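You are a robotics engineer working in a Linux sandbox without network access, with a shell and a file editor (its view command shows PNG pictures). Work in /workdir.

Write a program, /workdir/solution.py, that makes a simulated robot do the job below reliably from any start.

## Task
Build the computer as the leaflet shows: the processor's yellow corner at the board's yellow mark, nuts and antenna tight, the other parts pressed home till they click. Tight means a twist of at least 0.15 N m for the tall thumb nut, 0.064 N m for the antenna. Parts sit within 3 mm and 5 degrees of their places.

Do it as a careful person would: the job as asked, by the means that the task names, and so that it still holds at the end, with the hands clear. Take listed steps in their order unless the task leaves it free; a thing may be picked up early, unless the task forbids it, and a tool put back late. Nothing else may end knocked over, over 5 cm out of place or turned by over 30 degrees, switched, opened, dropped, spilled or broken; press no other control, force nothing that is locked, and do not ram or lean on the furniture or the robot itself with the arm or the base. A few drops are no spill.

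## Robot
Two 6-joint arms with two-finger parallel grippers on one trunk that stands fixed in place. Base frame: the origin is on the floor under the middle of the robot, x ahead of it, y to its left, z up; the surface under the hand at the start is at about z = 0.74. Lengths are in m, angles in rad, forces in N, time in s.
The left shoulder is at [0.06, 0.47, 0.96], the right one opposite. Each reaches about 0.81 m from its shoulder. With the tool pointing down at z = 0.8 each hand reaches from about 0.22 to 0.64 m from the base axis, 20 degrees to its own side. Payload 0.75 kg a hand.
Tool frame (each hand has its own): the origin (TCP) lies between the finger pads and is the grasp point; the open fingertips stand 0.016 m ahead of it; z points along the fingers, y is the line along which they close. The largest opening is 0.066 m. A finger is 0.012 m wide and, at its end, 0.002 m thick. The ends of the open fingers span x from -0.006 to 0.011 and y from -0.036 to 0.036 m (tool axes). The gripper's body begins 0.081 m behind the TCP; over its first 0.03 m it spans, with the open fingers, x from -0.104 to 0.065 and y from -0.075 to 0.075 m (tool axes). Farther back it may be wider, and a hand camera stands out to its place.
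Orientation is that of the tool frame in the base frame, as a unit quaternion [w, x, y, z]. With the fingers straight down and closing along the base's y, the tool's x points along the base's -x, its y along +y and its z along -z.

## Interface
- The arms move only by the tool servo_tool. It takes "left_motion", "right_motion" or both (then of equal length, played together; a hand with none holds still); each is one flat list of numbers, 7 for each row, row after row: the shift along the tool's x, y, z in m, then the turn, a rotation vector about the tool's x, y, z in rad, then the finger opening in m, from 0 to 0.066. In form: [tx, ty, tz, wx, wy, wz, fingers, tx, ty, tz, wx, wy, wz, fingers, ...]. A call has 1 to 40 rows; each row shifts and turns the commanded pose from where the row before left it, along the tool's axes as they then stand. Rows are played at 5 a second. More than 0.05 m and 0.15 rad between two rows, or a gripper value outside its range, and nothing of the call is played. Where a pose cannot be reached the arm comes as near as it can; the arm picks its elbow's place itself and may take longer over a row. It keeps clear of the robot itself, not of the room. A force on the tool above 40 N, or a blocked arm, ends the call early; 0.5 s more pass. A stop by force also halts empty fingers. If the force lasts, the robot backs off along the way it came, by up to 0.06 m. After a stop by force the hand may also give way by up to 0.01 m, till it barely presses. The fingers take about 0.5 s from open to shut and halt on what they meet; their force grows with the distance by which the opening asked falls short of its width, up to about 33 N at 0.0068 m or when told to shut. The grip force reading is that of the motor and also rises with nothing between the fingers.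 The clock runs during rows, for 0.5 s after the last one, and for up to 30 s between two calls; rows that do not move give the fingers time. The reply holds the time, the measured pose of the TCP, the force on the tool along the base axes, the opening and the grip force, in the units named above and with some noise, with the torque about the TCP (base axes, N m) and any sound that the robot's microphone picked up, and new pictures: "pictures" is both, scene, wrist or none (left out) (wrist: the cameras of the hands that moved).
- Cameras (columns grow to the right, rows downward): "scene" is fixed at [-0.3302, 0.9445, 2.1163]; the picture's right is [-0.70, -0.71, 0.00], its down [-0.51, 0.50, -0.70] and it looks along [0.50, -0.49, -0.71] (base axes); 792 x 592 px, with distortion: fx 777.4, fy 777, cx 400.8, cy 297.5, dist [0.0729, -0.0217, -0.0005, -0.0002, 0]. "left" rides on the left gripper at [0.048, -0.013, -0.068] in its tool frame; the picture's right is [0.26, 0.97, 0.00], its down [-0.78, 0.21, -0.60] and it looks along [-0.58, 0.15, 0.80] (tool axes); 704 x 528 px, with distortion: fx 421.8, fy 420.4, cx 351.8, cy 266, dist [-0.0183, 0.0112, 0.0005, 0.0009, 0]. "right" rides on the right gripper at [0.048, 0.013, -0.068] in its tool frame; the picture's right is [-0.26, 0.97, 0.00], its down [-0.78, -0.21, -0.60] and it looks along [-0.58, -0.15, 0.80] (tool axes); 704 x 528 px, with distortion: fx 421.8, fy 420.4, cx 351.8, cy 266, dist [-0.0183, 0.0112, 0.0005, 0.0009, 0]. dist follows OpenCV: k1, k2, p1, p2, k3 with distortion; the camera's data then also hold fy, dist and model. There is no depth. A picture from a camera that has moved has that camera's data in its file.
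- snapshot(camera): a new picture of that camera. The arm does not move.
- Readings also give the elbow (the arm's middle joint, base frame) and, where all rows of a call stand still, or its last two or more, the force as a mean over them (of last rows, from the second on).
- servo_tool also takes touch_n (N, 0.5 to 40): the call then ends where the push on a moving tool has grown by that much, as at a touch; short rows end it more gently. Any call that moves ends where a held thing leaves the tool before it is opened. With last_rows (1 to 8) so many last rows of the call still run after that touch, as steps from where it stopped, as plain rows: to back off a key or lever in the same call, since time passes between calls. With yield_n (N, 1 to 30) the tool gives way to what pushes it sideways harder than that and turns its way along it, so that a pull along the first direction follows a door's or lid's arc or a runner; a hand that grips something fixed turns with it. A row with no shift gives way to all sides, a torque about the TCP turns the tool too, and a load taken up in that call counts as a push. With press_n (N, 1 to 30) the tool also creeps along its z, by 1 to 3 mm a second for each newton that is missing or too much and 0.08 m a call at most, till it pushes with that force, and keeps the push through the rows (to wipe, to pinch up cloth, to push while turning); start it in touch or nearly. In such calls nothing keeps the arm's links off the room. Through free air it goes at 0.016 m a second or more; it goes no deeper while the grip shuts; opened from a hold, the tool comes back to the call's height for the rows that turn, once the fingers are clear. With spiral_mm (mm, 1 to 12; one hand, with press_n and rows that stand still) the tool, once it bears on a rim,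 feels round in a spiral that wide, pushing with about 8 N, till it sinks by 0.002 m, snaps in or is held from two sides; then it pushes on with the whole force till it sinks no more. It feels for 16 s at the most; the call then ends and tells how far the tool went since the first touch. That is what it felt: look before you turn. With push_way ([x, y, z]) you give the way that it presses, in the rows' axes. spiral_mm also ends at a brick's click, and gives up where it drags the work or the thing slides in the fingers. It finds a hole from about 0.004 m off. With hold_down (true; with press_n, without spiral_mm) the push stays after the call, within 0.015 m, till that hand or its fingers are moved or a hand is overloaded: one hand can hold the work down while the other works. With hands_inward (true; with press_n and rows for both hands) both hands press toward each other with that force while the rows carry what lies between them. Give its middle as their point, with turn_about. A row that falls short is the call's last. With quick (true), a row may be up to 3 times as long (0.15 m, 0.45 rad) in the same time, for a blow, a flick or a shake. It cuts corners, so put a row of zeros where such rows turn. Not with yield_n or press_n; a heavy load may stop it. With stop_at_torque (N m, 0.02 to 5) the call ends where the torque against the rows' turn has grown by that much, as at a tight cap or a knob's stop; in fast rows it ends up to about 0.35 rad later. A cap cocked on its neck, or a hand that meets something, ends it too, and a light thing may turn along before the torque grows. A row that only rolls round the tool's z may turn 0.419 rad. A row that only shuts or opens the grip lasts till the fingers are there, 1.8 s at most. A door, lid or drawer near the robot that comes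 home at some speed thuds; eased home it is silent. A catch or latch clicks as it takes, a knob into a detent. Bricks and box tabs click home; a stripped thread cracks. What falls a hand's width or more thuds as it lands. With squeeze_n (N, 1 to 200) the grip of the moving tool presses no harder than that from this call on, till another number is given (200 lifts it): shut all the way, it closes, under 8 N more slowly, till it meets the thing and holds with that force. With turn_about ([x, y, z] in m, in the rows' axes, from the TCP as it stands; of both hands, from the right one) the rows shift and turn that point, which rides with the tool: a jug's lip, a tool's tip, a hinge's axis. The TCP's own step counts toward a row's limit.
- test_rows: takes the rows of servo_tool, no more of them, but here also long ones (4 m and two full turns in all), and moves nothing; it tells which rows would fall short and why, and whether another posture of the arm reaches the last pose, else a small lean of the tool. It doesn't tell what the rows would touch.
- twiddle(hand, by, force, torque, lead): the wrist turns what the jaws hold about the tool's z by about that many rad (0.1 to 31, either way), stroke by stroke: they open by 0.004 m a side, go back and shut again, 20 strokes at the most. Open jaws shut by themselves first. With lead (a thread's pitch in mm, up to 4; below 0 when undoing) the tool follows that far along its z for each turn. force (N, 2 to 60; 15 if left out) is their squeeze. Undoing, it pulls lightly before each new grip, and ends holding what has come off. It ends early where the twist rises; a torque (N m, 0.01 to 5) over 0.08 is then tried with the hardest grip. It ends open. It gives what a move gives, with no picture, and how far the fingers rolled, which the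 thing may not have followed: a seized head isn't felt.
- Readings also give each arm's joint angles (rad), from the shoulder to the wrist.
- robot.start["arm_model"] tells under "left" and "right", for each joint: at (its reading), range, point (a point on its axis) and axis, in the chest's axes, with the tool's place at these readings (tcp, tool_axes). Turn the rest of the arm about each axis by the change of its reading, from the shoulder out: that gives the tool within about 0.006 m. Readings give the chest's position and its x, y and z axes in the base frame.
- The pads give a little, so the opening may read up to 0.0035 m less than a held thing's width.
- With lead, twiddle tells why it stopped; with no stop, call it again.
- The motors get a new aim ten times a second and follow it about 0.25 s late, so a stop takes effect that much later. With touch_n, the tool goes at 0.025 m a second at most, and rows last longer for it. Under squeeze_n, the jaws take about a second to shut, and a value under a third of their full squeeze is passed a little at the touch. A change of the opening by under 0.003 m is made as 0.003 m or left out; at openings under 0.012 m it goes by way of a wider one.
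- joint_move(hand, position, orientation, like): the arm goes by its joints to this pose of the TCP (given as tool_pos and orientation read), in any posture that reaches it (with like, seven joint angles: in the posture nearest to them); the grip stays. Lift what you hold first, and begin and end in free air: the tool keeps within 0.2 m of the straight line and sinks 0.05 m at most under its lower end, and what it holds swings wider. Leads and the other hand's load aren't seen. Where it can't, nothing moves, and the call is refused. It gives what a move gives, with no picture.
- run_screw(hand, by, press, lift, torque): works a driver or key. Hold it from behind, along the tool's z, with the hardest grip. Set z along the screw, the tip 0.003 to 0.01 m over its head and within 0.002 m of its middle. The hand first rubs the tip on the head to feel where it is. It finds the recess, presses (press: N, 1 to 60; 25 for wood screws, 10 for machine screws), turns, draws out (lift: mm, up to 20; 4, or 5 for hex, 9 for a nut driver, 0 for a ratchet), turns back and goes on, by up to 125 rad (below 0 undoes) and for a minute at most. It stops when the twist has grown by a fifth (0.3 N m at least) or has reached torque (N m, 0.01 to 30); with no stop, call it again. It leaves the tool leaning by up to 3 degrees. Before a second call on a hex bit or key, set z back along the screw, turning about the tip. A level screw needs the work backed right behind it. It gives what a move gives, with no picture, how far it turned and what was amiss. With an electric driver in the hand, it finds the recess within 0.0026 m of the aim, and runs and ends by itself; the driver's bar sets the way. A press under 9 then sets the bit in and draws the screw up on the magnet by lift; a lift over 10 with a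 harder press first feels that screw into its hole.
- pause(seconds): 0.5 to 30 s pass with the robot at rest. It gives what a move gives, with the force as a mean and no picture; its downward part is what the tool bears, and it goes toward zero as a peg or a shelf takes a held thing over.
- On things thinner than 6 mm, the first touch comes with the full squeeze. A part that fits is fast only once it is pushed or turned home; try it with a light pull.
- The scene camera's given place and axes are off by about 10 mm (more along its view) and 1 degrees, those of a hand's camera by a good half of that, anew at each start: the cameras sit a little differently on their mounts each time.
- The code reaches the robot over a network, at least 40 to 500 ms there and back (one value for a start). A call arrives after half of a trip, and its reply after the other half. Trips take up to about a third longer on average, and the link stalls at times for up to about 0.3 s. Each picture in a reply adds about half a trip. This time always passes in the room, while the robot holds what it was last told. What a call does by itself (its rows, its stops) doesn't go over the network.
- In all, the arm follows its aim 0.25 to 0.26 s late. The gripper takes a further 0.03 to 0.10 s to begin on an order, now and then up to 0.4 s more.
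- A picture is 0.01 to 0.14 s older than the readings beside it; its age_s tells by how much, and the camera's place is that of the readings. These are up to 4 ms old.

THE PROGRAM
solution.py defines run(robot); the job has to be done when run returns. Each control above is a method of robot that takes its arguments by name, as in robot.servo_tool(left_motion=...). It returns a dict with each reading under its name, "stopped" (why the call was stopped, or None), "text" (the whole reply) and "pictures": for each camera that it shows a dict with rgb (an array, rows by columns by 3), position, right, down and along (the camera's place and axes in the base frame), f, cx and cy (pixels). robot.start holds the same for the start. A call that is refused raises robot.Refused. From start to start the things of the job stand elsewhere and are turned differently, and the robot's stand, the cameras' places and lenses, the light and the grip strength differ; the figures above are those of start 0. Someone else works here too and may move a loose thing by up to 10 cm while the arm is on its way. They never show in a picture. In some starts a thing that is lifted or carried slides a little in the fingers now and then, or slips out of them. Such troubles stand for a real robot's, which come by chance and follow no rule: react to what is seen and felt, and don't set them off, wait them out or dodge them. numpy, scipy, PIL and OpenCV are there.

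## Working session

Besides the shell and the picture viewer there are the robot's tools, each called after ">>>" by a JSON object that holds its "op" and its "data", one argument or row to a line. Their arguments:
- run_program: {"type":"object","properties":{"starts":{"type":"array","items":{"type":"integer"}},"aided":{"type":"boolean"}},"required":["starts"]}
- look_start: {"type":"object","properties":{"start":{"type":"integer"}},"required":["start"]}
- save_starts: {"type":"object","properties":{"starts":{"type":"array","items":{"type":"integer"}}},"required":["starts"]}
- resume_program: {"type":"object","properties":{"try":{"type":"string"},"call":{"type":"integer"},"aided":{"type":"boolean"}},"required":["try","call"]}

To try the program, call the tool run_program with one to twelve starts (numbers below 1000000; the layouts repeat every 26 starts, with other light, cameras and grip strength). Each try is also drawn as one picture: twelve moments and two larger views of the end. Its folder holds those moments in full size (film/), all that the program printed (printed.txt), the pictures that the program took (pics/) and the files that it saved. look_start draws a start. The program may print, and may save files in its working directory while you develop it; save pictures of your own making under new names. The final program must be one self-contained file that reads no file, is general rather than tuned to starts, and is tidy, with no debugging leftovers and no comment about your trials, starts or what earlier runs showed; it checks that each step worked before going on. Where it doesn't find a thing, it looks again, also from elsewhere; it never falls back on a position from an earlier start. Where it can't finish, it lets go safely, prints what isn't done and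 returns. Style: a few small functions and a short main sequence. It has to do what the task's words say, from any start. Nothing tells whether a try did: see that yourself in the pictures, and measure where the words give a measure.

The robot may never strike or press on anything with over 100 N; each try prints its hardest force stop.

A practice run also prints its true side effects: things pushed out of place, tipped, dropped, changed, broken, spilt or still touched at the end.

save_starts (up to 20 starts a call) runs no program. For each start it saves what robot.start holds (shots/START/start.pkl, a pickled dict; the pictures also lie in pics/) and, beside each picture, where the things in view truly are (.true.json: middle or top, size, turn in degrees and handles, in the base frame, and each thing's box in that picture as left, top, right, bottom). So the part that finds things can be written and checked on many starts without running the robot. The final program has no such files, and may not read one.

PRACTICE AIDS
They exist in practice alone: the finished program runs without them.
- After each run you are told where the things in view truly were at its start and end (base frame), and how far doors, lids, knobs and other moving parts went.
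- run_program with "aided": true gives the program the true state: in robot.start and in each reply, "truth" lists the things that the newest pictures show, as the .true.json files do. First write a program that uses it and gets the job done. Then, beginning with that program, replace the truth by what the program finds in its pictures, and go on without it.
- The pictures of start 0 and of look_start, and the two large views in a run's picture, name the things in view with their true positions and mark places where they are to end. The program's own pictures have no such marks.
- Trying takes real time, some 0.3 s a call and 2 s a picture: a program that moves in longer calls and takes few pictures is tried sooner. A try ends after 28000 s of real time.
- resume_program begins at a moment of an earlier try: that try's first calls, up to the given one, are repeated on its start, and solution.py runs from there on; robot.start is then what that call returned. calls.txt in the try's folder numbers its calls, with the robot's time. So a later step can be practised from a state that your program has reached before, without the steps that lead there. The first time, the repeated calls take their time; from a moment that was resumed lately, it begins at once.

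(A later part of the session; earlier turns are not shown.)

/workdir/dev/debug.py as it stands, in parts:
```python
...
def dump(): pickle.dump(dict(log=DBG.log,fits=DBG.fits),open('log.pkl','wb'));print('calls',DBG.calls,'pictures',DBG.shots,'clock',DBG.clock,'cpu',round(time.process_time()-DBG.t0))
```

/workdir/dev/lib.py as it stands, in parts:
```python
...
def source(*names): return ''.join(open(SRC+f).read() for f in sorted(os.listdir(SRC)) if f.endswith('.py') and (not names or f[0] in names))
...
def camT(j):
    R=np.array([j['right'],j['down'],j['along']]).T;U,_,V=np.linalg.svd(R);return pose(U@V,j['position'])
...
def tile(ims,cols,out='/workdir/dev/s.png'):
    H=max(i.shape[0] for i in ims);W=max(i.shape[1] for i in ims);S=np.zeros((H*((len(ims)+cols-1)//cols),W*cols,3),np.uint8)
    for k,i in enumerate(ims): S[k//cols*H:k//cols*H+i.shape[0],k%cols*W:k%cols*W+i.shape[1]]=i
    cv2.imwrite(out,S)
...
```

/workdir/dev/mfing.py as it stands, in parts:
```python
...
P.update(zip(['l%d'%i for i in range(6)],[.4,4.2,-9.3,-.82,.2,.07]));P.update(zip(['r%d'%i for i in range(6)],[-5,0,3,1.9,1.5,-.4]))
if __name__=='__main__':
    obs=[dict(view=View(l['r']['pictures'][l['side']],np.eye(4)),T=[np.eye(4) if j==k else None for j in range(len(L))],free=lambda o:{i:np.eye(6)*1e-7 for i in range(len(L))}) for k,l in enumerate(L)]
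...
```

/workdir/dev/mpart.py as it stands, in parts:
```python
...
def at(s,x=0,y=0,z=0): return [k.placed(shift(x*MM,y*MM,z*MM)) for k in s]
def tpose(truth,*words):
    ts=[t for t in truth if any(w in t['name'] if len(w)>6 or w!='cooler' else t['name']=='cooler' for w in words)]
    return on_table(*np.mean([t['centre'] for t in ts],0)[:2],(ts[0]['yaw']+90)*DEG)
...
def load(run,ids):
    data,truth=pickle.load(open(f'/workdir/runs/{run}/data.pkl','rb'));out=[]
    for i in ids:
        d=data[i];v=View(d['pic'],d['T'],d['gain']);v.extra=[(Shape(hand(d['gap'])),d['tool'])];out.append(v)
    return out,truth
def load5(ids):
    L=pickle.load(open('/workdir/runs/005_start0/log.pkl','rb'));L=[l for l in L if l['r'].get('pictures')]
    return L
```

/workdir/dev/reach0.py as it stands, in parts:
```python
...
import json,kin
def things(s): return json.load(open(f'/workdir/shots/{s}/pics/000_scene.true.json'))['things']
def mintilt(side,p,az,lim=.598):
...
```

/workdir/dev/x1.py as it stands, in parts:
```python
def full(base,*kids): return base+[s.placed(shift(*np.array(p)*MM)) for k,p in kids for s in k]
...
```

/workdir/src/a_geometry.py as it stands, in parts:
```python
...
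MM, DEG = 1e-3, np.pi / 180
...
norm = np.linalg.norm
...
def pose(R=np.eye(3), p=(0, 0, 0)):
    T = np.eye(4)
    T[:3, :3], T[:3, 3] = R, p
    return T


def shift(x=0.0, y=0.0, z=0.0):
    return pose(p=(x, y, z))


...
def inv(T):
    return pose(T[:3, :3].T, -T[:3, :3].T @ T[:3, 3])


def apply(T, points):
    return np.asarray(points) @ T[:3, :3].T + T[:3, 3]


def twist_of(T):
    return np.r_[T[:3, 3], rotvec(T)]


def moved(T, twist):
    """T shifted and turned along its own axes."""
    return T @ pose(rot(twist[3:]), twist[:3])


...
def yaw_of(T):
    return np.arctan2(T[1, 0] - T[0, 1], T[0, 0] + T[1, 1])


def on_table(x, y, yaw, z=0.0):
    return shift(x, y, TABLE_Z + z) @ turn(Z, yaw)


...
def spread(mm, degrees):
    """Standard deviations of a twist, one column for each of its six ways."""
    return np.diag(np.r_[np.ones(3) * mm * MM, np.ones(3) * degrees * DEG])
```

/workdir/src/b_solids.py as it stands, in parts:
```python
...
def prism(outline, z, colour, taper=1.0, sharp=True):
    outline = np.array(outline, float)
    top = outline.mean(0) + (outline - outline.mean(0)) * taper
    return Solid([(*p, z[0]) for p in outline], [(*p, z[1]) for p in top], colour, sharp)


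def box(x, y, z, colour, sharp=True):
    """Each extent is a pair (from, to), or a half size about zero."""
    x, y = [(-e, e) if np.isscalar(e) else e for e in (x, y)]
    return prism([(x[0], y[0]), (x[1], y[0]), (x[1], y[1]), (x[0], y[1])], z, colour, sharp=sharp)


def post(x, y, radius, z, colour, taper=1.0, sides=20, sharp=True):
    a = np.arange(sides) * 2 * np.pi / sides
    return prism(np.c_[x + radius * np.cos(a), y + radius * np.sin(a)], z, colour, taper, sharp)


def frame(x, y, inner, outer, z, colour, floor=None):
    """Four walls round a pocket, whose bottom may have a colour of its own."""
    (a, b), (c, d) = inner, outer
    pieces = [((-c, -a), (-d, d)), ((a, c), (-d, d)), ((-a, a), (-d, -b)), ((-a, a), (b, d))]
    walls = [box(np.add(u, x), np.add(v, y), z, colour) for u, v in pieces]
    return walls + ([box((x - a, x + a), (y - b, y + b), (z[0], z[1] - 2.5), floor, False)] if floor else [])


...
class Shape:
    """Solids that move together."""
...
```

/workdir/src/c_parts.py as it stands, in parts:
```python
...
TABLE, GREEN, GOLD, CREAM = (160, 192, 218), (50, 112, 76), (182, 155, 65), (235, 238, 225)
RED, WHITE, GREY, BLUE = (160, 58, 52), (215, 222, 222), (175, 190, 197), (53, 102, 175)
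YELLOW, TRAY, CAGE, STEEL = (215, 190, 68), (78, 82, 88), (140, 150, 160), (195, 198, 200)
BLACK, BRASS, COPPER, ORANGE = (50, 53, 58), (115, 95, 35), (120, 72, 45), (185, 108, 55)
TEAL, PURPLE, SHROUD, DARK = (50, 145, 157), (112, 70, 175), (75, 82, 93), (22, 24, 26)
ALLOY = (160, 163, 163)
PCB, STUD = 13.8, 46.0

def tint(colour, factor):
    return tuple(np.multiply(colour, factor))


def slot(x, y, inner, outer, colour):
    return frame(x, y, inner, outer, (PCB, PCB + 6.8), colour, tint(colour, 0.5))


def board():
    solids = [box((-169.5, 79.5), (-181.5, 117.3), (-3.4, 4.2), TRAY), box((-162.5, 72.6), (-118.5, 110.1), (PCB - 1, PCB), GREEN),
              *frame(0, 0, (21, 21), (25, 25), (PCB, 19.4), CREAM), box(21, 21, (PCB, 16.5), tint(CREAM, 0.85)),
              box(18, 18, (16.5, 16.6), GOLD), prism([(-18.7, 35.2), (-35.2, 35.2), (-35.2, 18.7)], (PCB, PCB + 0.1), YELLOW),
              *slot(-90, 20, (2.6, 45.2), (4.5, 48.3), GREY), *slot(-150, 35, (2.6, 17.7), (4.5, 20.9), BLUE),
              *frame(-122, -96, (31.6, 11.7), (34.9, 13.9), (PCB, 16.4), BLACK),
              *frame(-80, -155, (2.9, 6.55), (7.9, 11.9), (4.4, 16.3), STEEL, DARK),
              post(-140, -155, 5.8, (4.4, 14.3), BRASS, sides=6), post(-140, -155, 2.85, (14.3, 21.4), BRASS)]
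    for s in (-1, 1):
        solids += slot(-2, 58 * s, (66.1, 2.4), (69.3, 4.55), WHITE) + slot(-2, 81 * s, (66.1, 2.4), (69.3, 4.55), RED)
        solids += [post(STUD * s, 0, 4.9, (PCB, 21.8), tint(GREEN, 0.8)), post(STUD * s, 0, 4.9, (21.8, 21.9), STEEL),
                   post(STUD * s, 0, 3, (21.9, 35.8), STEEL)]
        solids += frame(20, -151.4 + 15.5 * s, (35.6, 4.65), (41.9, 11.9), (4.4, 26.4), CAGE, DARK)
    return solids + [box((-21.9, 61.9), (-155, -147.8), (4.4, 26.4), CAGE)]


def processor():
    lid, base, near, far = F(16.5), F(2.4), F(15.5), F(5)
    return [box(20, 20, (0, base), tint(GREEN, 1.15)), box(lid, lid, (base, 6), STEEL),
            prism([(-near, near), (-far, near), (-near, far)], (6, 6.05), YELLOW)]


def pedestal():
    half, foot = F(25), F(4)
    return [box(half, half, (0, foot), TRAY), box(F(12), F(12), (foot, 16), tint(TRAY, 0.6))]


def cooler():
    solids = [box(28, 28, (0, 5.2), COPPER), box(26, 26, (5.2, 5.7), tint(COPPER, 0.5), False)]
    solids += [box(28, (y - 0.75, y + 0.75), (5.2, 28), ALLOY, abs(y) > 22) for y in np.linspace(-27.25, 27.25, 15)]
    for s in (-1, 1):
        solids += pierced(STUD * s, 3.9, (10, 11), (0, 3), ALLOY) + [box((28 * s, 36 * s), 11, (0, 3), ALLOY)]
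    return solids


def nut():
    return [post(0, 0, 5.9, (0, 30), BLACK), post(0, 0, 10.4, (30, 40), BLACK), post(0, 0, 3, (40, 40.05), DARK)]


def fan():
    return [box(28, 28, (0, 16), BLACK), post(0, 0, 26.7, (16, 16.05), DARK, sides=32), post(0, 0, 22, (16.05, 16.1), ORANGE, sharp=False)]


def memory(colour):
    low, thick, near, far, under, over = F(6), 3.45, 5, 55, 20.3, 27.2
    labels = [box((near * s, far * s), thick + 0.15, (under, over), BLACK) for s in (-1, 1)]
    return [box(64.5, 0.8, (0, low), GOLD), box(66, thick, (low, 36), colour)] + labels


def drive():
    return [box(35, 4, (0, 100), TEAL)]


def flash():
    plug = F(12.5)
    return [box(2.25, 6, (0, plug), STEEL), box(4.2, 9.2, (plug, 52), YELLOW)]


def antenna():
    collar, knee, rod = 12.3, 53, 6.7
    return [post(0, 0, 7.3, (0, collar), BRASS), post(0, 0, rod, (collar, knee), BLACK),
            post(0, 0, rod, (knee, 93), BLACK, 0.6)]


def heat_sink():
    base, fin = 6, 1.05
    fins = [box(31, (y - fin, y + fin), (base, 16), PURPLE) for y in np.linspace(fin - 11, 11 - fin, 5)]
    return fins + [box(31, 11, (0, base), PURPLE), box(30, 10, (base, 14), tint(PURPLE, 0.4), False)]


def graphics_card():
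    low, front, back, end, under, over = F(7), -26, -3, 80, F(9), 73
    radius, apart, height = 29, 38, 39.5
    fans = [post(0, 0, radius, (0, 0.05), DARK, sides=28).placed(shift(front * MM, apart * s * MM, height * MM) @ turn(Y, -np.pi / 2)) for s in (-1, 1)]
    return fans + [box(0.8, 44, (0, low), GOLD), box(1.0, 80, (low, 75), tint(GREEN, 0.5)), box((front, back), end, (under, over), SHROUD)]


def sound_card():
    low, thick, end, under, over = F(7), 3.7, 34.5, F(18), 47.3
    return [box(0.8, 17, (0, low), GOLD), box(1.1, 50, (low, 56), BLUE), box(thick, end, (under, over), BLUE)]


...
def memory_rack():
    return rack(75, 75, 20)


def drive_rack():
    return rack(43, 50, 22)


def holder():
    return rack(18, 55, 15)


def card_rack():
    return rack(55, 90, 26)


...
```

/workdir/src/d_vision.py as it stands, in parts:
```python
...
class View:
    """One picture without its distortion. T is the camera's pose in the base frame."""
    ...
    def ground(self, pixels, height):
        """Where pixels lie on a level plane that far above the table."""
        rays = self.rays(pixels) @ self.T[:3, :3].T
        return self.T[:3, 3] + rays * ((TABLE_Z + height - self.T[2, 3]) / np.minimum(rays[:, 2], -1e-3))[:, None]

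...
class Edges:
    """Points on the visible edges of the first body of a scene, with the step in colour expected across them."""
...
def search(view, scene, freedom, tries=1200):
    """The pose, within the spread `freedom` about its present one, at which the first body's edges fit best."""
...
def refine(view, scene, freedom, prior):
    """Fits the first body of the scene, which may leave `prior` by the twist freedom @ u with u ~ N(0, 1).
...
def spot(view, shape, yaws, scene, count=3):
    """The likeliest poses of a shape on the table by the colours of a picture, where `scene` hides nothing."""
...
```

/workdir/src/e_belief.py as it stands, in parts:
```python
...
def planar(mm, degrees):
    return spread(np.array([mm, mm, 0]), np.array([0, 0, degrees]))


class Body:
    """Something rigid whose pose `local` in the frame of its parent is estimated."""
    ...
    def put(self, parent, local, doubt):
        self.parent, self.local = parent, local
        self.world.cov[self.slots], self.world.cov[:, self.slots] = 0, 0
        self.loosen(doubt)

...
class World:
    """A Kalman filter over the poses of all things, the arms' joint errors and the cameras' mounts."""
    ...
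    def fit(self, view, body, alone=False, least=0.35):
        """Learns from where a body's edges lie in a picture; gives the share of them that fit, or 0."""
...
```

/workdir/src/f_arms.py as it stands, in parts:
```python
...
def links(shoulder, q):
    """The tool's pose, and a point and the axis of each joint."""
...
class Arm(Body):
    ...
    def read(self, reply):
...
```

View /workdir/dev/s.png

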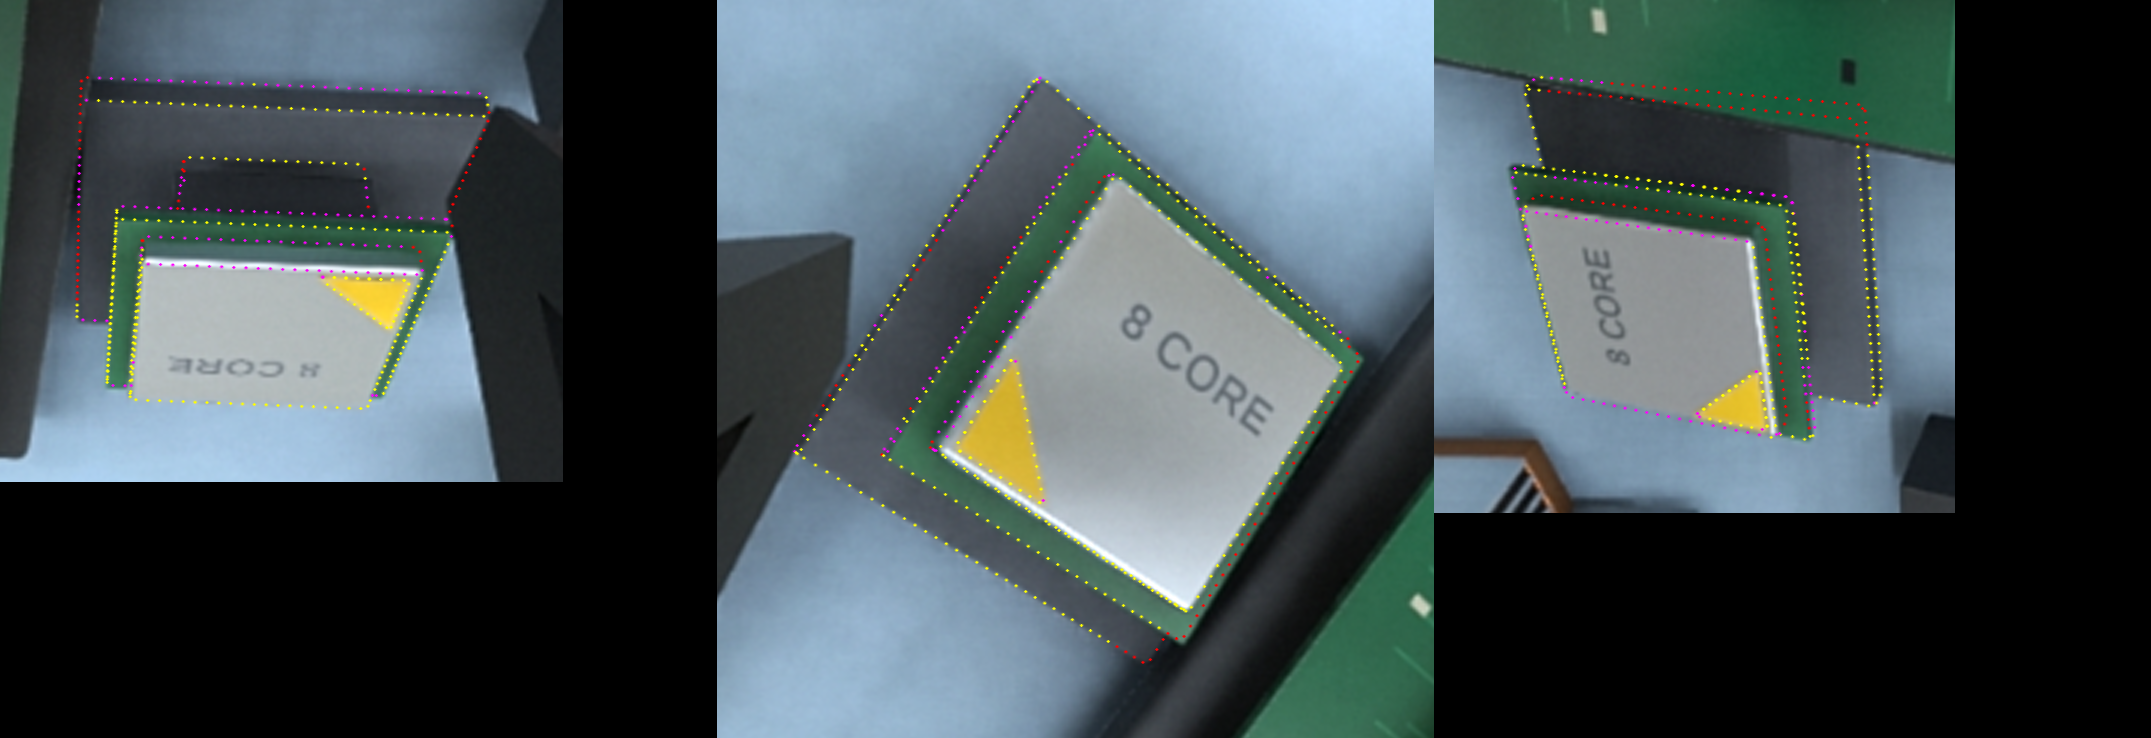

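```bash
cd /workdir && python3 - <<'E'
s=open('src/c_parts.py').read()
a=s.index('def processor():');b=s.index('def cooler(')
s=s[:a]+'''def processor():
    return [box(20, 20, (0, 2), GREEN), box(16.7, 16.7, (2, 5.9), tint(GREEN, 1.3), False), box(16.7, 16.7, (5.9, 6), ALLOY),
            prism([(-15.5, 15.5), (-4.3, 15.5), (-15.5, 4.3)], (6, 6.05), YELLOW)]


def pedestal():
    return [box(25, 25, (0, 3.8), TRAY), box(12, 12, (3.8, 16), tint(TRAY, 0.7), False)]


'''+s[b:]
open('src/c_parts.py','w').write(s)
E
cat > dev/cal1.py <<'E'
exec(open('/workdir/dev/mpart.py').read())
F=lambda x:x
exec(source('f'))
from scipy.optimize import least_squares
data,truth=pickle.load(open('runs/009_start3/data.pkl','rb'));vs,_=load('009_start3',range(len(data)))
G={'board':(board(),data[38]['B']),'cooler':(cooler(),tpose(truth,'cooler')),'fan':(fan(),tpose(truth,'cooler fan')),
'memory':(memory_rack()+sum([at(memory(c),0,y*19,5) for c,y in((RED,-3),(WHITE,-1),(RED,1),(WHITE,3))],[]),tpose(truth,'memory')),
'drive':(drive_rack()+at(drive(),0,24,4)+at(drive(),0,-24,4),tpose(truth,'teal drive')),
'holder':(holder()+at(flash(),0,30,4)+at(antenna(),0,-30,15),tpose(truth,'flash stick','antenna')),
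'cards':(card_rack()+at(graphics_card(),26,0,5)+at(sound_card(),-36,0,5),tpose(truth,'card')@shift(.0112,0,0)),
'proc':(pedestal()+at(processor(),0,0,16),tpose(truth,'processor')),'sink':(heat_sink(),tpose(truth,'heat sink'))}
S={k:(Shape(s),T if k=='board' else T@shift(z=-.005)) for k,(s,T) in G.items()}
obs=[]
for d,v in zip(data,vs):
    for k in S:
        sc=[S[k]]+[S[j] for j in S if j!=k]+v.extra
        if Edges(v,sc).count<70: continue
        fr=spread(8,2);sc[0]=(sc[0][0],search(v,sc,spread(np.array([3.5,3.5,3]),np.array([.4,.4,.7]))));T0=sc[0][1]
        q,n,u,cov=refine(v,sc,fr,T0)
        if q>.6: obs.append((d['side'],d['q'],k,inv(v.T)@sc[0][1],fr@cov@fr.T,inv(d['tool'])@d['T']));
print(len(obs),{k:sum(o[2]==k for o in obs) for k in S})
pickle.dump((obs,{k:G[k][1] for k in G}),open('dev/cal1.pkl','wb'))
E
time python3 dev/cal1.py
cat > dev/cal2.py <<'E'
exec(open('/workdir/dev/lib.py').read());exec(source('f'))
from scipy.optimize import least_squares
obs,G=pickle.load(open('dev/cal1.pkl','rb'));K=list(G)
def torque(sh,q):
    T,p,a=links(sh,q);ms=[(.9,(p[1]+p[2])/2,2),(.7,(p[2]+p[4])/2,4),(.7,apply(T,(0,0,-.11)),6)]
    return np.array([sum(np.cross(c-p[j],-Z*9.81*m)@a[j] for m,c,n in ms if j<n) for j in range(6)])
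for comp in (0,1):
  def res(x,verbose=False):
    r=[]
    A={'left':x[:18],'right':x[18:36]};O={k:moved(G[k],np.r_[x[36+4*i:39+4*i]*MM,0,0,x[39+4*i]*DEG]) for i,k in enumerate(K)}
    for side,q,k,C,cov,mount in obs:
        a=A[side];sh=np.array([.06,.47 if side=='left' else -.47,.96])
        T=links(sh,q+a[:6]*DEG+comp*a[12:]*DEG*torque(sh,q))[0]@moved(mount,np.r_[a[6:9]*MM,a[9:12]*DEG])
        e=twist_of(inv(C)@inv(T)@O[k]);r.append(np.linalg.solve(np.linalg.cholesky(cov*2+spread(.3,.1)**2),e))
    r=np.array(r)
    if verbose: print('rms',np.sqrt(np.mean(r**2)),np.median(norm(r,axis=1)),np.sort(norm(r,axis=1))[-5:])
    pa=np.r_[[5]*6,[.5]*3,[.3]*3,[1]*6];po=np.concatenate([[20,20,20,5] if k=='board' else [.7,.7,.3,.5] for k in K])
    return np.r_[r.ravel(),x/np.r_[pa,pa,po]]
  s=least_squares(res,np.zeros(36+4*len(K)),loss='soft_l1',f_scale=2,max_nfev=15);res(s.x,True);sd=np.sqrt(np.diag(np.linalg.inv(s.jac.T@s.jac)))
  for i in (0,18): print(s.x[i:i+6].round(2),s.x[i+6:i+12].round(2),s.x[i+12:i+18].round(2),sd[i+12:i+18].round(2))
  print({k:s.x[36+4*i:40+4*i].round(1) for i,k in enumerate(K)},sd[36:40])
print(torque(np.array([.06,.47,.96]),obs[0][1]))
E
time python3 dev/cal2.py
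```

```text
129 {'board': 27, 'cooler': 12, 'fan': 11, 'memory': 20, 'drive': 14, 'holder': 14, 'cards': 17, 'proc': 13, 'sink': 1}
rms 0.954204768615282 1.9987351739262627 [4.208 4.252 4.371 4.721 5.396]
[ 0.55 -0.22  0.21 -1.07  0.6   5.23] [-0.05  0.64 -1.12 -0.13  0.02  0.06] [ 0. -0.  0.  0.  0. -0.] [1. 1. 1. 1. 1. 1.]
[ 1.7   0.29 -0.38 -4.37  0.06  3.28] [-0.15  1.18 -0.94  0.05  0.02  0.09] [-0.  0.  0.  0. -0.  0.] [1. 1. 1. 1. 1. 1.]
{'board': array([-2.4, -0.2,  5.4,  0. ]), 'cooler': array([-0.6,  2.3,  0.7,  0.5]), 'fan': array([-2.8,  1.1, -0.3,  0.3]), 'memory': array([-2. ,  0.9, -0.2,  0.4]), 'drive': array([ 0. ,  0.1, -0.1,  0.5]), 'holder': array([-0.4, -0.2, -0.1,  0.7]), 'cards': array([ 0.6,  0.6, -0.3,  0.7]), 'proc': array([-2.6,  0.5,  0.1,  0.1]), 'sink': array([ 0.4,  0.6, -0. , -0. ])} [0.136 0.154 0.155 0.03 ]
rms 0.8906303740296714 1.7542674418034112 [4.009 4.163 4.46  4.694 5.044]
[ 0.52 -0.07 -0.01 -1.06  0.59  5.19] [-0.08  0.7  -1.12 -0.13  0.02  0.08] [ 0.   -0.01  0.06 -0.09 -0.07  0.  ] [1.   0.01 0.04 0.04 0.07 1.  ]
[ 1.69  0.28 -0.4  -4.35  0.08  3.31] [-0.06  0.88 -0.59  0.04  0.02  0.05] [ 0.   -0.01  0.02  0.28  0.1   0.  ] [1.   0.01 0.03 0.04 0.05 1.  ]
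{'board': array([-2.3, -0.5,  5.2,  0. ]), 'cooler': array([-0.8,  1.9,  0.4,  0.4]), 'fan': array([-2.7,  0.8, -0.5,  0.3]), 'memory': array([-2. ,  0.6, -0.4,  0.4]), 'drive': array([-0.1, -0.2, -0.3,  0.5]), 'holder': array([-0.6, -0.5, -0.2,  0.6]), 'cards': array([ 0.4,  0.3, -0.6,  0.7]), 'proc': array([-2.4,  0.2, -0. ,  0.1]), 'sink': array([ 0.4,  0.3, -0.1,  0. ])} [0.157 0.182 0.164 0.031]
[ 0.     8.078  3.069 -0.233  0.028 -0.   ]
real	0m8.967s
user	0m16.683s
sys	0m0.591s

real	2m10.206s
user	2m12.874s
sys	0m0.079s
```

```bash
cd /workdir && python3 - <<'E'
s=open('src/c_parts.py').read()
a=s.index('def board():');b=s.index('def processor(')
s=s[:a]+'''def board():
    solids = [box((-169.5, 79.5), (-181.5, 117.3), (2, DECK), TRAY), box((-162.5, 72.6), (-118.5, 110.1), (PCB - 1, PCB), GREEN),
              *frame(0, 0, (21, 21), (25, 25), (PCB, 24.9), CREAM), box(21, 21, (PCB, 22), tint(CREAM, 0.85)),
              box(18, 18, (22, 22.1), GOLD), prism([(-18.7, 35.2), (-35.2, 35.2), (-35.2, 18.7)], (PCB, PCB + 0.1), YELLOW),
              *slot(-90, 20, (2.6, 45.2), (4.5, 48.3), GREY), *slot(-150, 35, (2.6, 17.7), (4.5, 20.9), BLUE),
              *frame(-122, -96, (31.6, 11.7), (34.9, 13.9), (PCB, 21.9), BLACK),
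              *frame(-80, -155, (2.9, 6.55), (7.9, 11.9), (DECK, 21.8), STEEL, DARK),
              post(-140, -155, 5.8, (DECK, 19.8), BRASS, sides=6), post(-140, -155, 2.85, (19.8, 26.9), BRASS)]
    for s in (-1, 1):
        solids += slot(-2, 58 * s, (66.1, 2.4), (69.3, 4.55), WHITE) + slot(-2, 81 * s, (66.1, 2.4), (69.3, 4.55), RED)
        solids += [post(STUD * s, 0, 4.9, (PCB, 27.3), tint(GREEN, 0.8)), post(STUD * s, 0, 4.9, (27.3, 27.4), STEEL),
                   post(STUD * s, 0, 3, (27.4, 41.3), STEEL)]
        solids += frame(20, -151.4 + 15.5 * s, (35.6, 4.65), (41.9, 11.9), (DECK, 31.9), CAGE, DARK)
    return solids + [box((-21.9, 61.9), (-155, -147.8), (DECK, 31.9), CAGE)]


'''+s[b:]
s=s.replace("PCB, STUD = 13.8, 46.0","DECK, PCB, STUD = 9.8, 19.3, 46.0")
open('src/c_parts.py','w').write(s)
E
cat > dev/lay.py <<'E'
exec(open('/workdir/dev/mpart.py').read())
F=lambda x:x
import json
out={}
for s in range(26):
    st=pickle.load(open(f'shots/{s}/start.pkl','rb'));p=st['pictures']['scene']
    truth=json.load(open(f'shots/{s}/pics/000_scene.true.json'));truth=truth['things'] if isinstance(truth,dict) else truth
    W=World();cam=Body(W,'scene');cam.put(None,camT(p),spread(np.array([10,10,20]),1));v=View(p,camT(p),1.0,cam)
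    px=np.stack(np.meshgrid(*[np.arange(4,n,8) for n in v.size]),-1).reshape(-1,2);x,y,_=v.ground(px,0).T
    c=v.rgb[px[:,1],px[:,0]][(x>.2)&(x<.8)&(abs(y)<.65)];c=c[c.sum(1)>.7*np.percentile(c.sum(1),85)];v.rgb*=np.float32(np.array(TABLE)/np.median(c,0))
    names=[t['name'] for t in truth]
    if len(names)<16: print(s,'missing',16-len(names))
    L={};mem=sorted([t for t in truth if 'memory' in t['name']],key=lambda t:t['centre'][1])
    G={'memory':(memory_rack()+sum([at(memory(RED if 'red' in t['name'] else WHITE),0,y*19,5) for t,y in zip(mem,(-3,-1,1,3))],[]),tpose(truth,'memory')),
    'drive':(drive_rack()+at(drive(),0,24,4)+at(drive(),0,-24,4),tpose(truth,'teal drive')),'fan':(fan(),tpose(truth,'cooler fan')),
    'holder':(holder()+at(flash(),0,30,4)+at(antenna(),0,-30,15),tpose(truth,'flash stick','antenna')),'cooler':(cooler(),tpose(truth,'cooler')),
    'cards':(card_rack()+at(graphics_card(),26,0,5)+at(sound_card(),-36,0,5),tpose(truth,'card')@shift(.0112,0,0)),
    'proc':(pedestal()+at(processor(),0,0,16),tpose(truth,'processor')),'sink':(heat_sink(),tpose(truth,'heat sink'))}
    for i,t in enumerate(t for t in truth if 'nut' in t['name']): G[f'nut{i}']=(nut(),on_table(*t['centre'][:2],0))
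    bs={}
    for k,(sol,T) in G.items(): bs[k]=Body(W,k,sol);bs[k].put(None,T,planar(1,.6));L[k]=T
    q=[round(W.fit(v,b),2) for b in bs.values()]
    B=Body(W,'board',board());v.T=cam.pose();B.put(None,spot(v,B.shape,np.arange(-45,46,15)*DEG,[])[0][1],planar(25,6));qb=W.fit(v,B,least=.2)
    L['board']=B.pose();out[s]=L
    print(s,B.pose()[:2,3],round(yaw_of(B.pose())/DEG),round(qb,2),''.join(t['name'][0] for t in mem),*q)
pickle.dump(out,open('dev/lay.pkl','wb'))
E
time python3 dev/lay.py
cat > dev/plan_plot.py <<'E'
exec(open('/workdir/dev/mpart.py').read())
F=lambda x:x
LAY=pickle.load(open('/workdir/dev/lay.pkl','rb'))
SH={k:Shape(f()) for k,f in dict(memory=memory_rack,drive=drive_rack,fan=fan,holder=holder,cooler=cooler,cards=card_rack,proc=pedestal,sink=heat_sink,nut0=nut,nut1=nut,board=board).items()}
def plot(L,label='',extra=(),s=300):
    im=np.full((int(.75*s),int(1.2*s),3),255,np.uint8);P=lambda p:np.int32(np.c_[(.66-p[:,1])*s,(.88-p[:,0])*s]*16)
    for y in (.47,-.47): cv2.circle(im,tuple(P(np.array([[.06,y]]))[0]),int(.58*s*16),(200,200,200),1,cv2.LINE_AA,4)
    for k,T,c in [(k,T,(0,0,0)) for k,T in L.items()]+list(extra):
        lo,hi=SH[k].low,SH[k].high;cv2.polylines(im,[P(apply(T,[(lo[0],lo[1],0),(hi[0],lo[1],0),(hi[0],hi[1],0),(lo[0],hi[1],0)]))],True,c,1,cv2.LINE_AA,4)
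        if k=='board':
            for p in P(apply(T,[(.046,0,0),(-.046,0,0),(-.14,-.155,0)])): cv2.circle(im,tuple(p),30,c,-1,cv2.LINE_AA,4)
    cv2.putText(im,str(label),(2,12),0,.45,(0,0,255),1);im[-1]=im[:,-1]=0;return im
if __name__=='__main__': tile([plot(L,s) for s,L in LAY.items()],5)
E
python3 dev/plan_plot.py
```

```text
0 [0.626 0.09 ] 0 0.5 rwrw 0.91 0.83 0.53 0.95 0.63 0.73 0.96 0.48 0.84 0.87
1 [0.576 0.144] 0 0.78 rwrw 0.96 0.87 0.67 0.97 0.82 0.87 0.91 0.86 0.88 0.94
2 [0.626 0.09 ] 0 0.67 rwrw 0.84 0.58 0.5 0.89 0.63 0.86 0.94 0.4 0.82 0.86
3 [0.575 0.04 ] 0 0.83 rwrw 0.8 0.97 0.55 1.0 0.68 0.82 0.96 0.62 0.89 0.85
4 [0.576 0.091] 0 0.38 rwrw 0.92 0.85 0.57 1.0 0.65 0.82 0.91 0.0 0.81 0.88
5 [0.575 0.043] 0 0.58 rwrw 0.7 0.93 0.49 0.93 0.83 0.84 0.88 0.65 0.94 0.94
6 [0.575 0.041] 0 0.58 rwrw 0.92 0.93 0.61 0.96 0.64 0.85 0.93 0.55 0.81 0.87
7 [0.576 0.09 ] 0 0.76 rwrw 0.86 0.96 0.61 0.64 0.7 0.76 0.9 0.0 0.9 0.9
8 [0.576 0.143] 0 0.67 rwrw 0.62 0.91 0.46 0.95 0.72 0.85 0.92 0.76 0.0 0.0
9 [0.625 0.093] 0 0.78 rwrw 0.85 0.93 0.52 0.97 0.7 0.79 0.99 0.73 0.97 0.97
10 [0.575 0.14 ] 0 0.83 rwrw 1.0 0.97 0.64 0.98 0.91 0.79 0.89 0.0 0.92 0.93
11 [0.576 0.04 ] 0 0.74 rwrw 0.87 0.91 0.64 0.86 0.68 0.87 0.94 0.36 0.89 0.95
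12 [0.575 0.093] 0 0.76 rwrw 0.9 0.89 0.66 0.98 0.75 0.74 0.81 0.97 0.0 0.0
13 [0.626 0.044] 0 0.79 rwrw 0.87 0.87 0.68 1.0 0.7 0.86 0.82 0.77 0.94 0.94
14 [0.575 0.043] 0 0.78 rwrw 0.71 0.88 0.58 0.99 0.77 0.82 0.87 0.91 0.0 0.67
15 [0.626 0.04 ] 0 0.76 rwrw 0.88 0.94 0.6 0.41 0.69 0.8 0.88 0.51 0.83 0.88
16 [0.576 0.143] 0 0.48 rwrw 0.71 0.95 0.52 0.95 0.74 0.85 0.89 0.84 0.0 0.94
17 [0.576 0.091] 0 0.64 rwrw 0.84 0.0 0.48 0.98 0.65 0.72 0.89 0.44 0.83 0.88
18 [0.626 0.093] 0 0.79 rwrw 0.96 0.87 0.66 0.91 0.75 0.91 0.89 0.95 0.9 0.85
19 [0.576 0.14 ] 0 0.75 rwrw 0.92 0.84 0.69 0.98 0.74 0.82 0.92 0.0 0.85 0.86
20 [0.576 0.09 ] 0 0.67 rwrw 0.88 0.52 0.53 0.74 0.66 0.77 0.91 0.53 0.87 0.84
21 [0.576 0.09 ] 0 0.77 rwrw 0.93 0.91 0.66 0.92 0.76 0.85 0.9 0.0 0.94 0.93
22 [0.575 0.144] 0 0.79 rwrw 0.68 0.83 0.69 0.89 0.79 0.85 0.75 0.67 0.91 0.91
23 [0.626 0.041] 0 0.49 rwrw 0.89 0.97 0.57 0.98 0.6 0.81 0.85 0.37 0.83 0.84
24 [ 0.888 -0.556] 0 0.0 rwrw 0.91 0.96 0.57 1.0 0.71 0.86 0.95 0.0 0.84 0.88
25 [0.575 0.143] 0 0.76 rwrw 0.81 0.95 0.53 0.94 0.71 0.82 0.94 0.96 0.95 1.0
real	0m26.342s
user	0m28.479s
sys	0m0.542s
```

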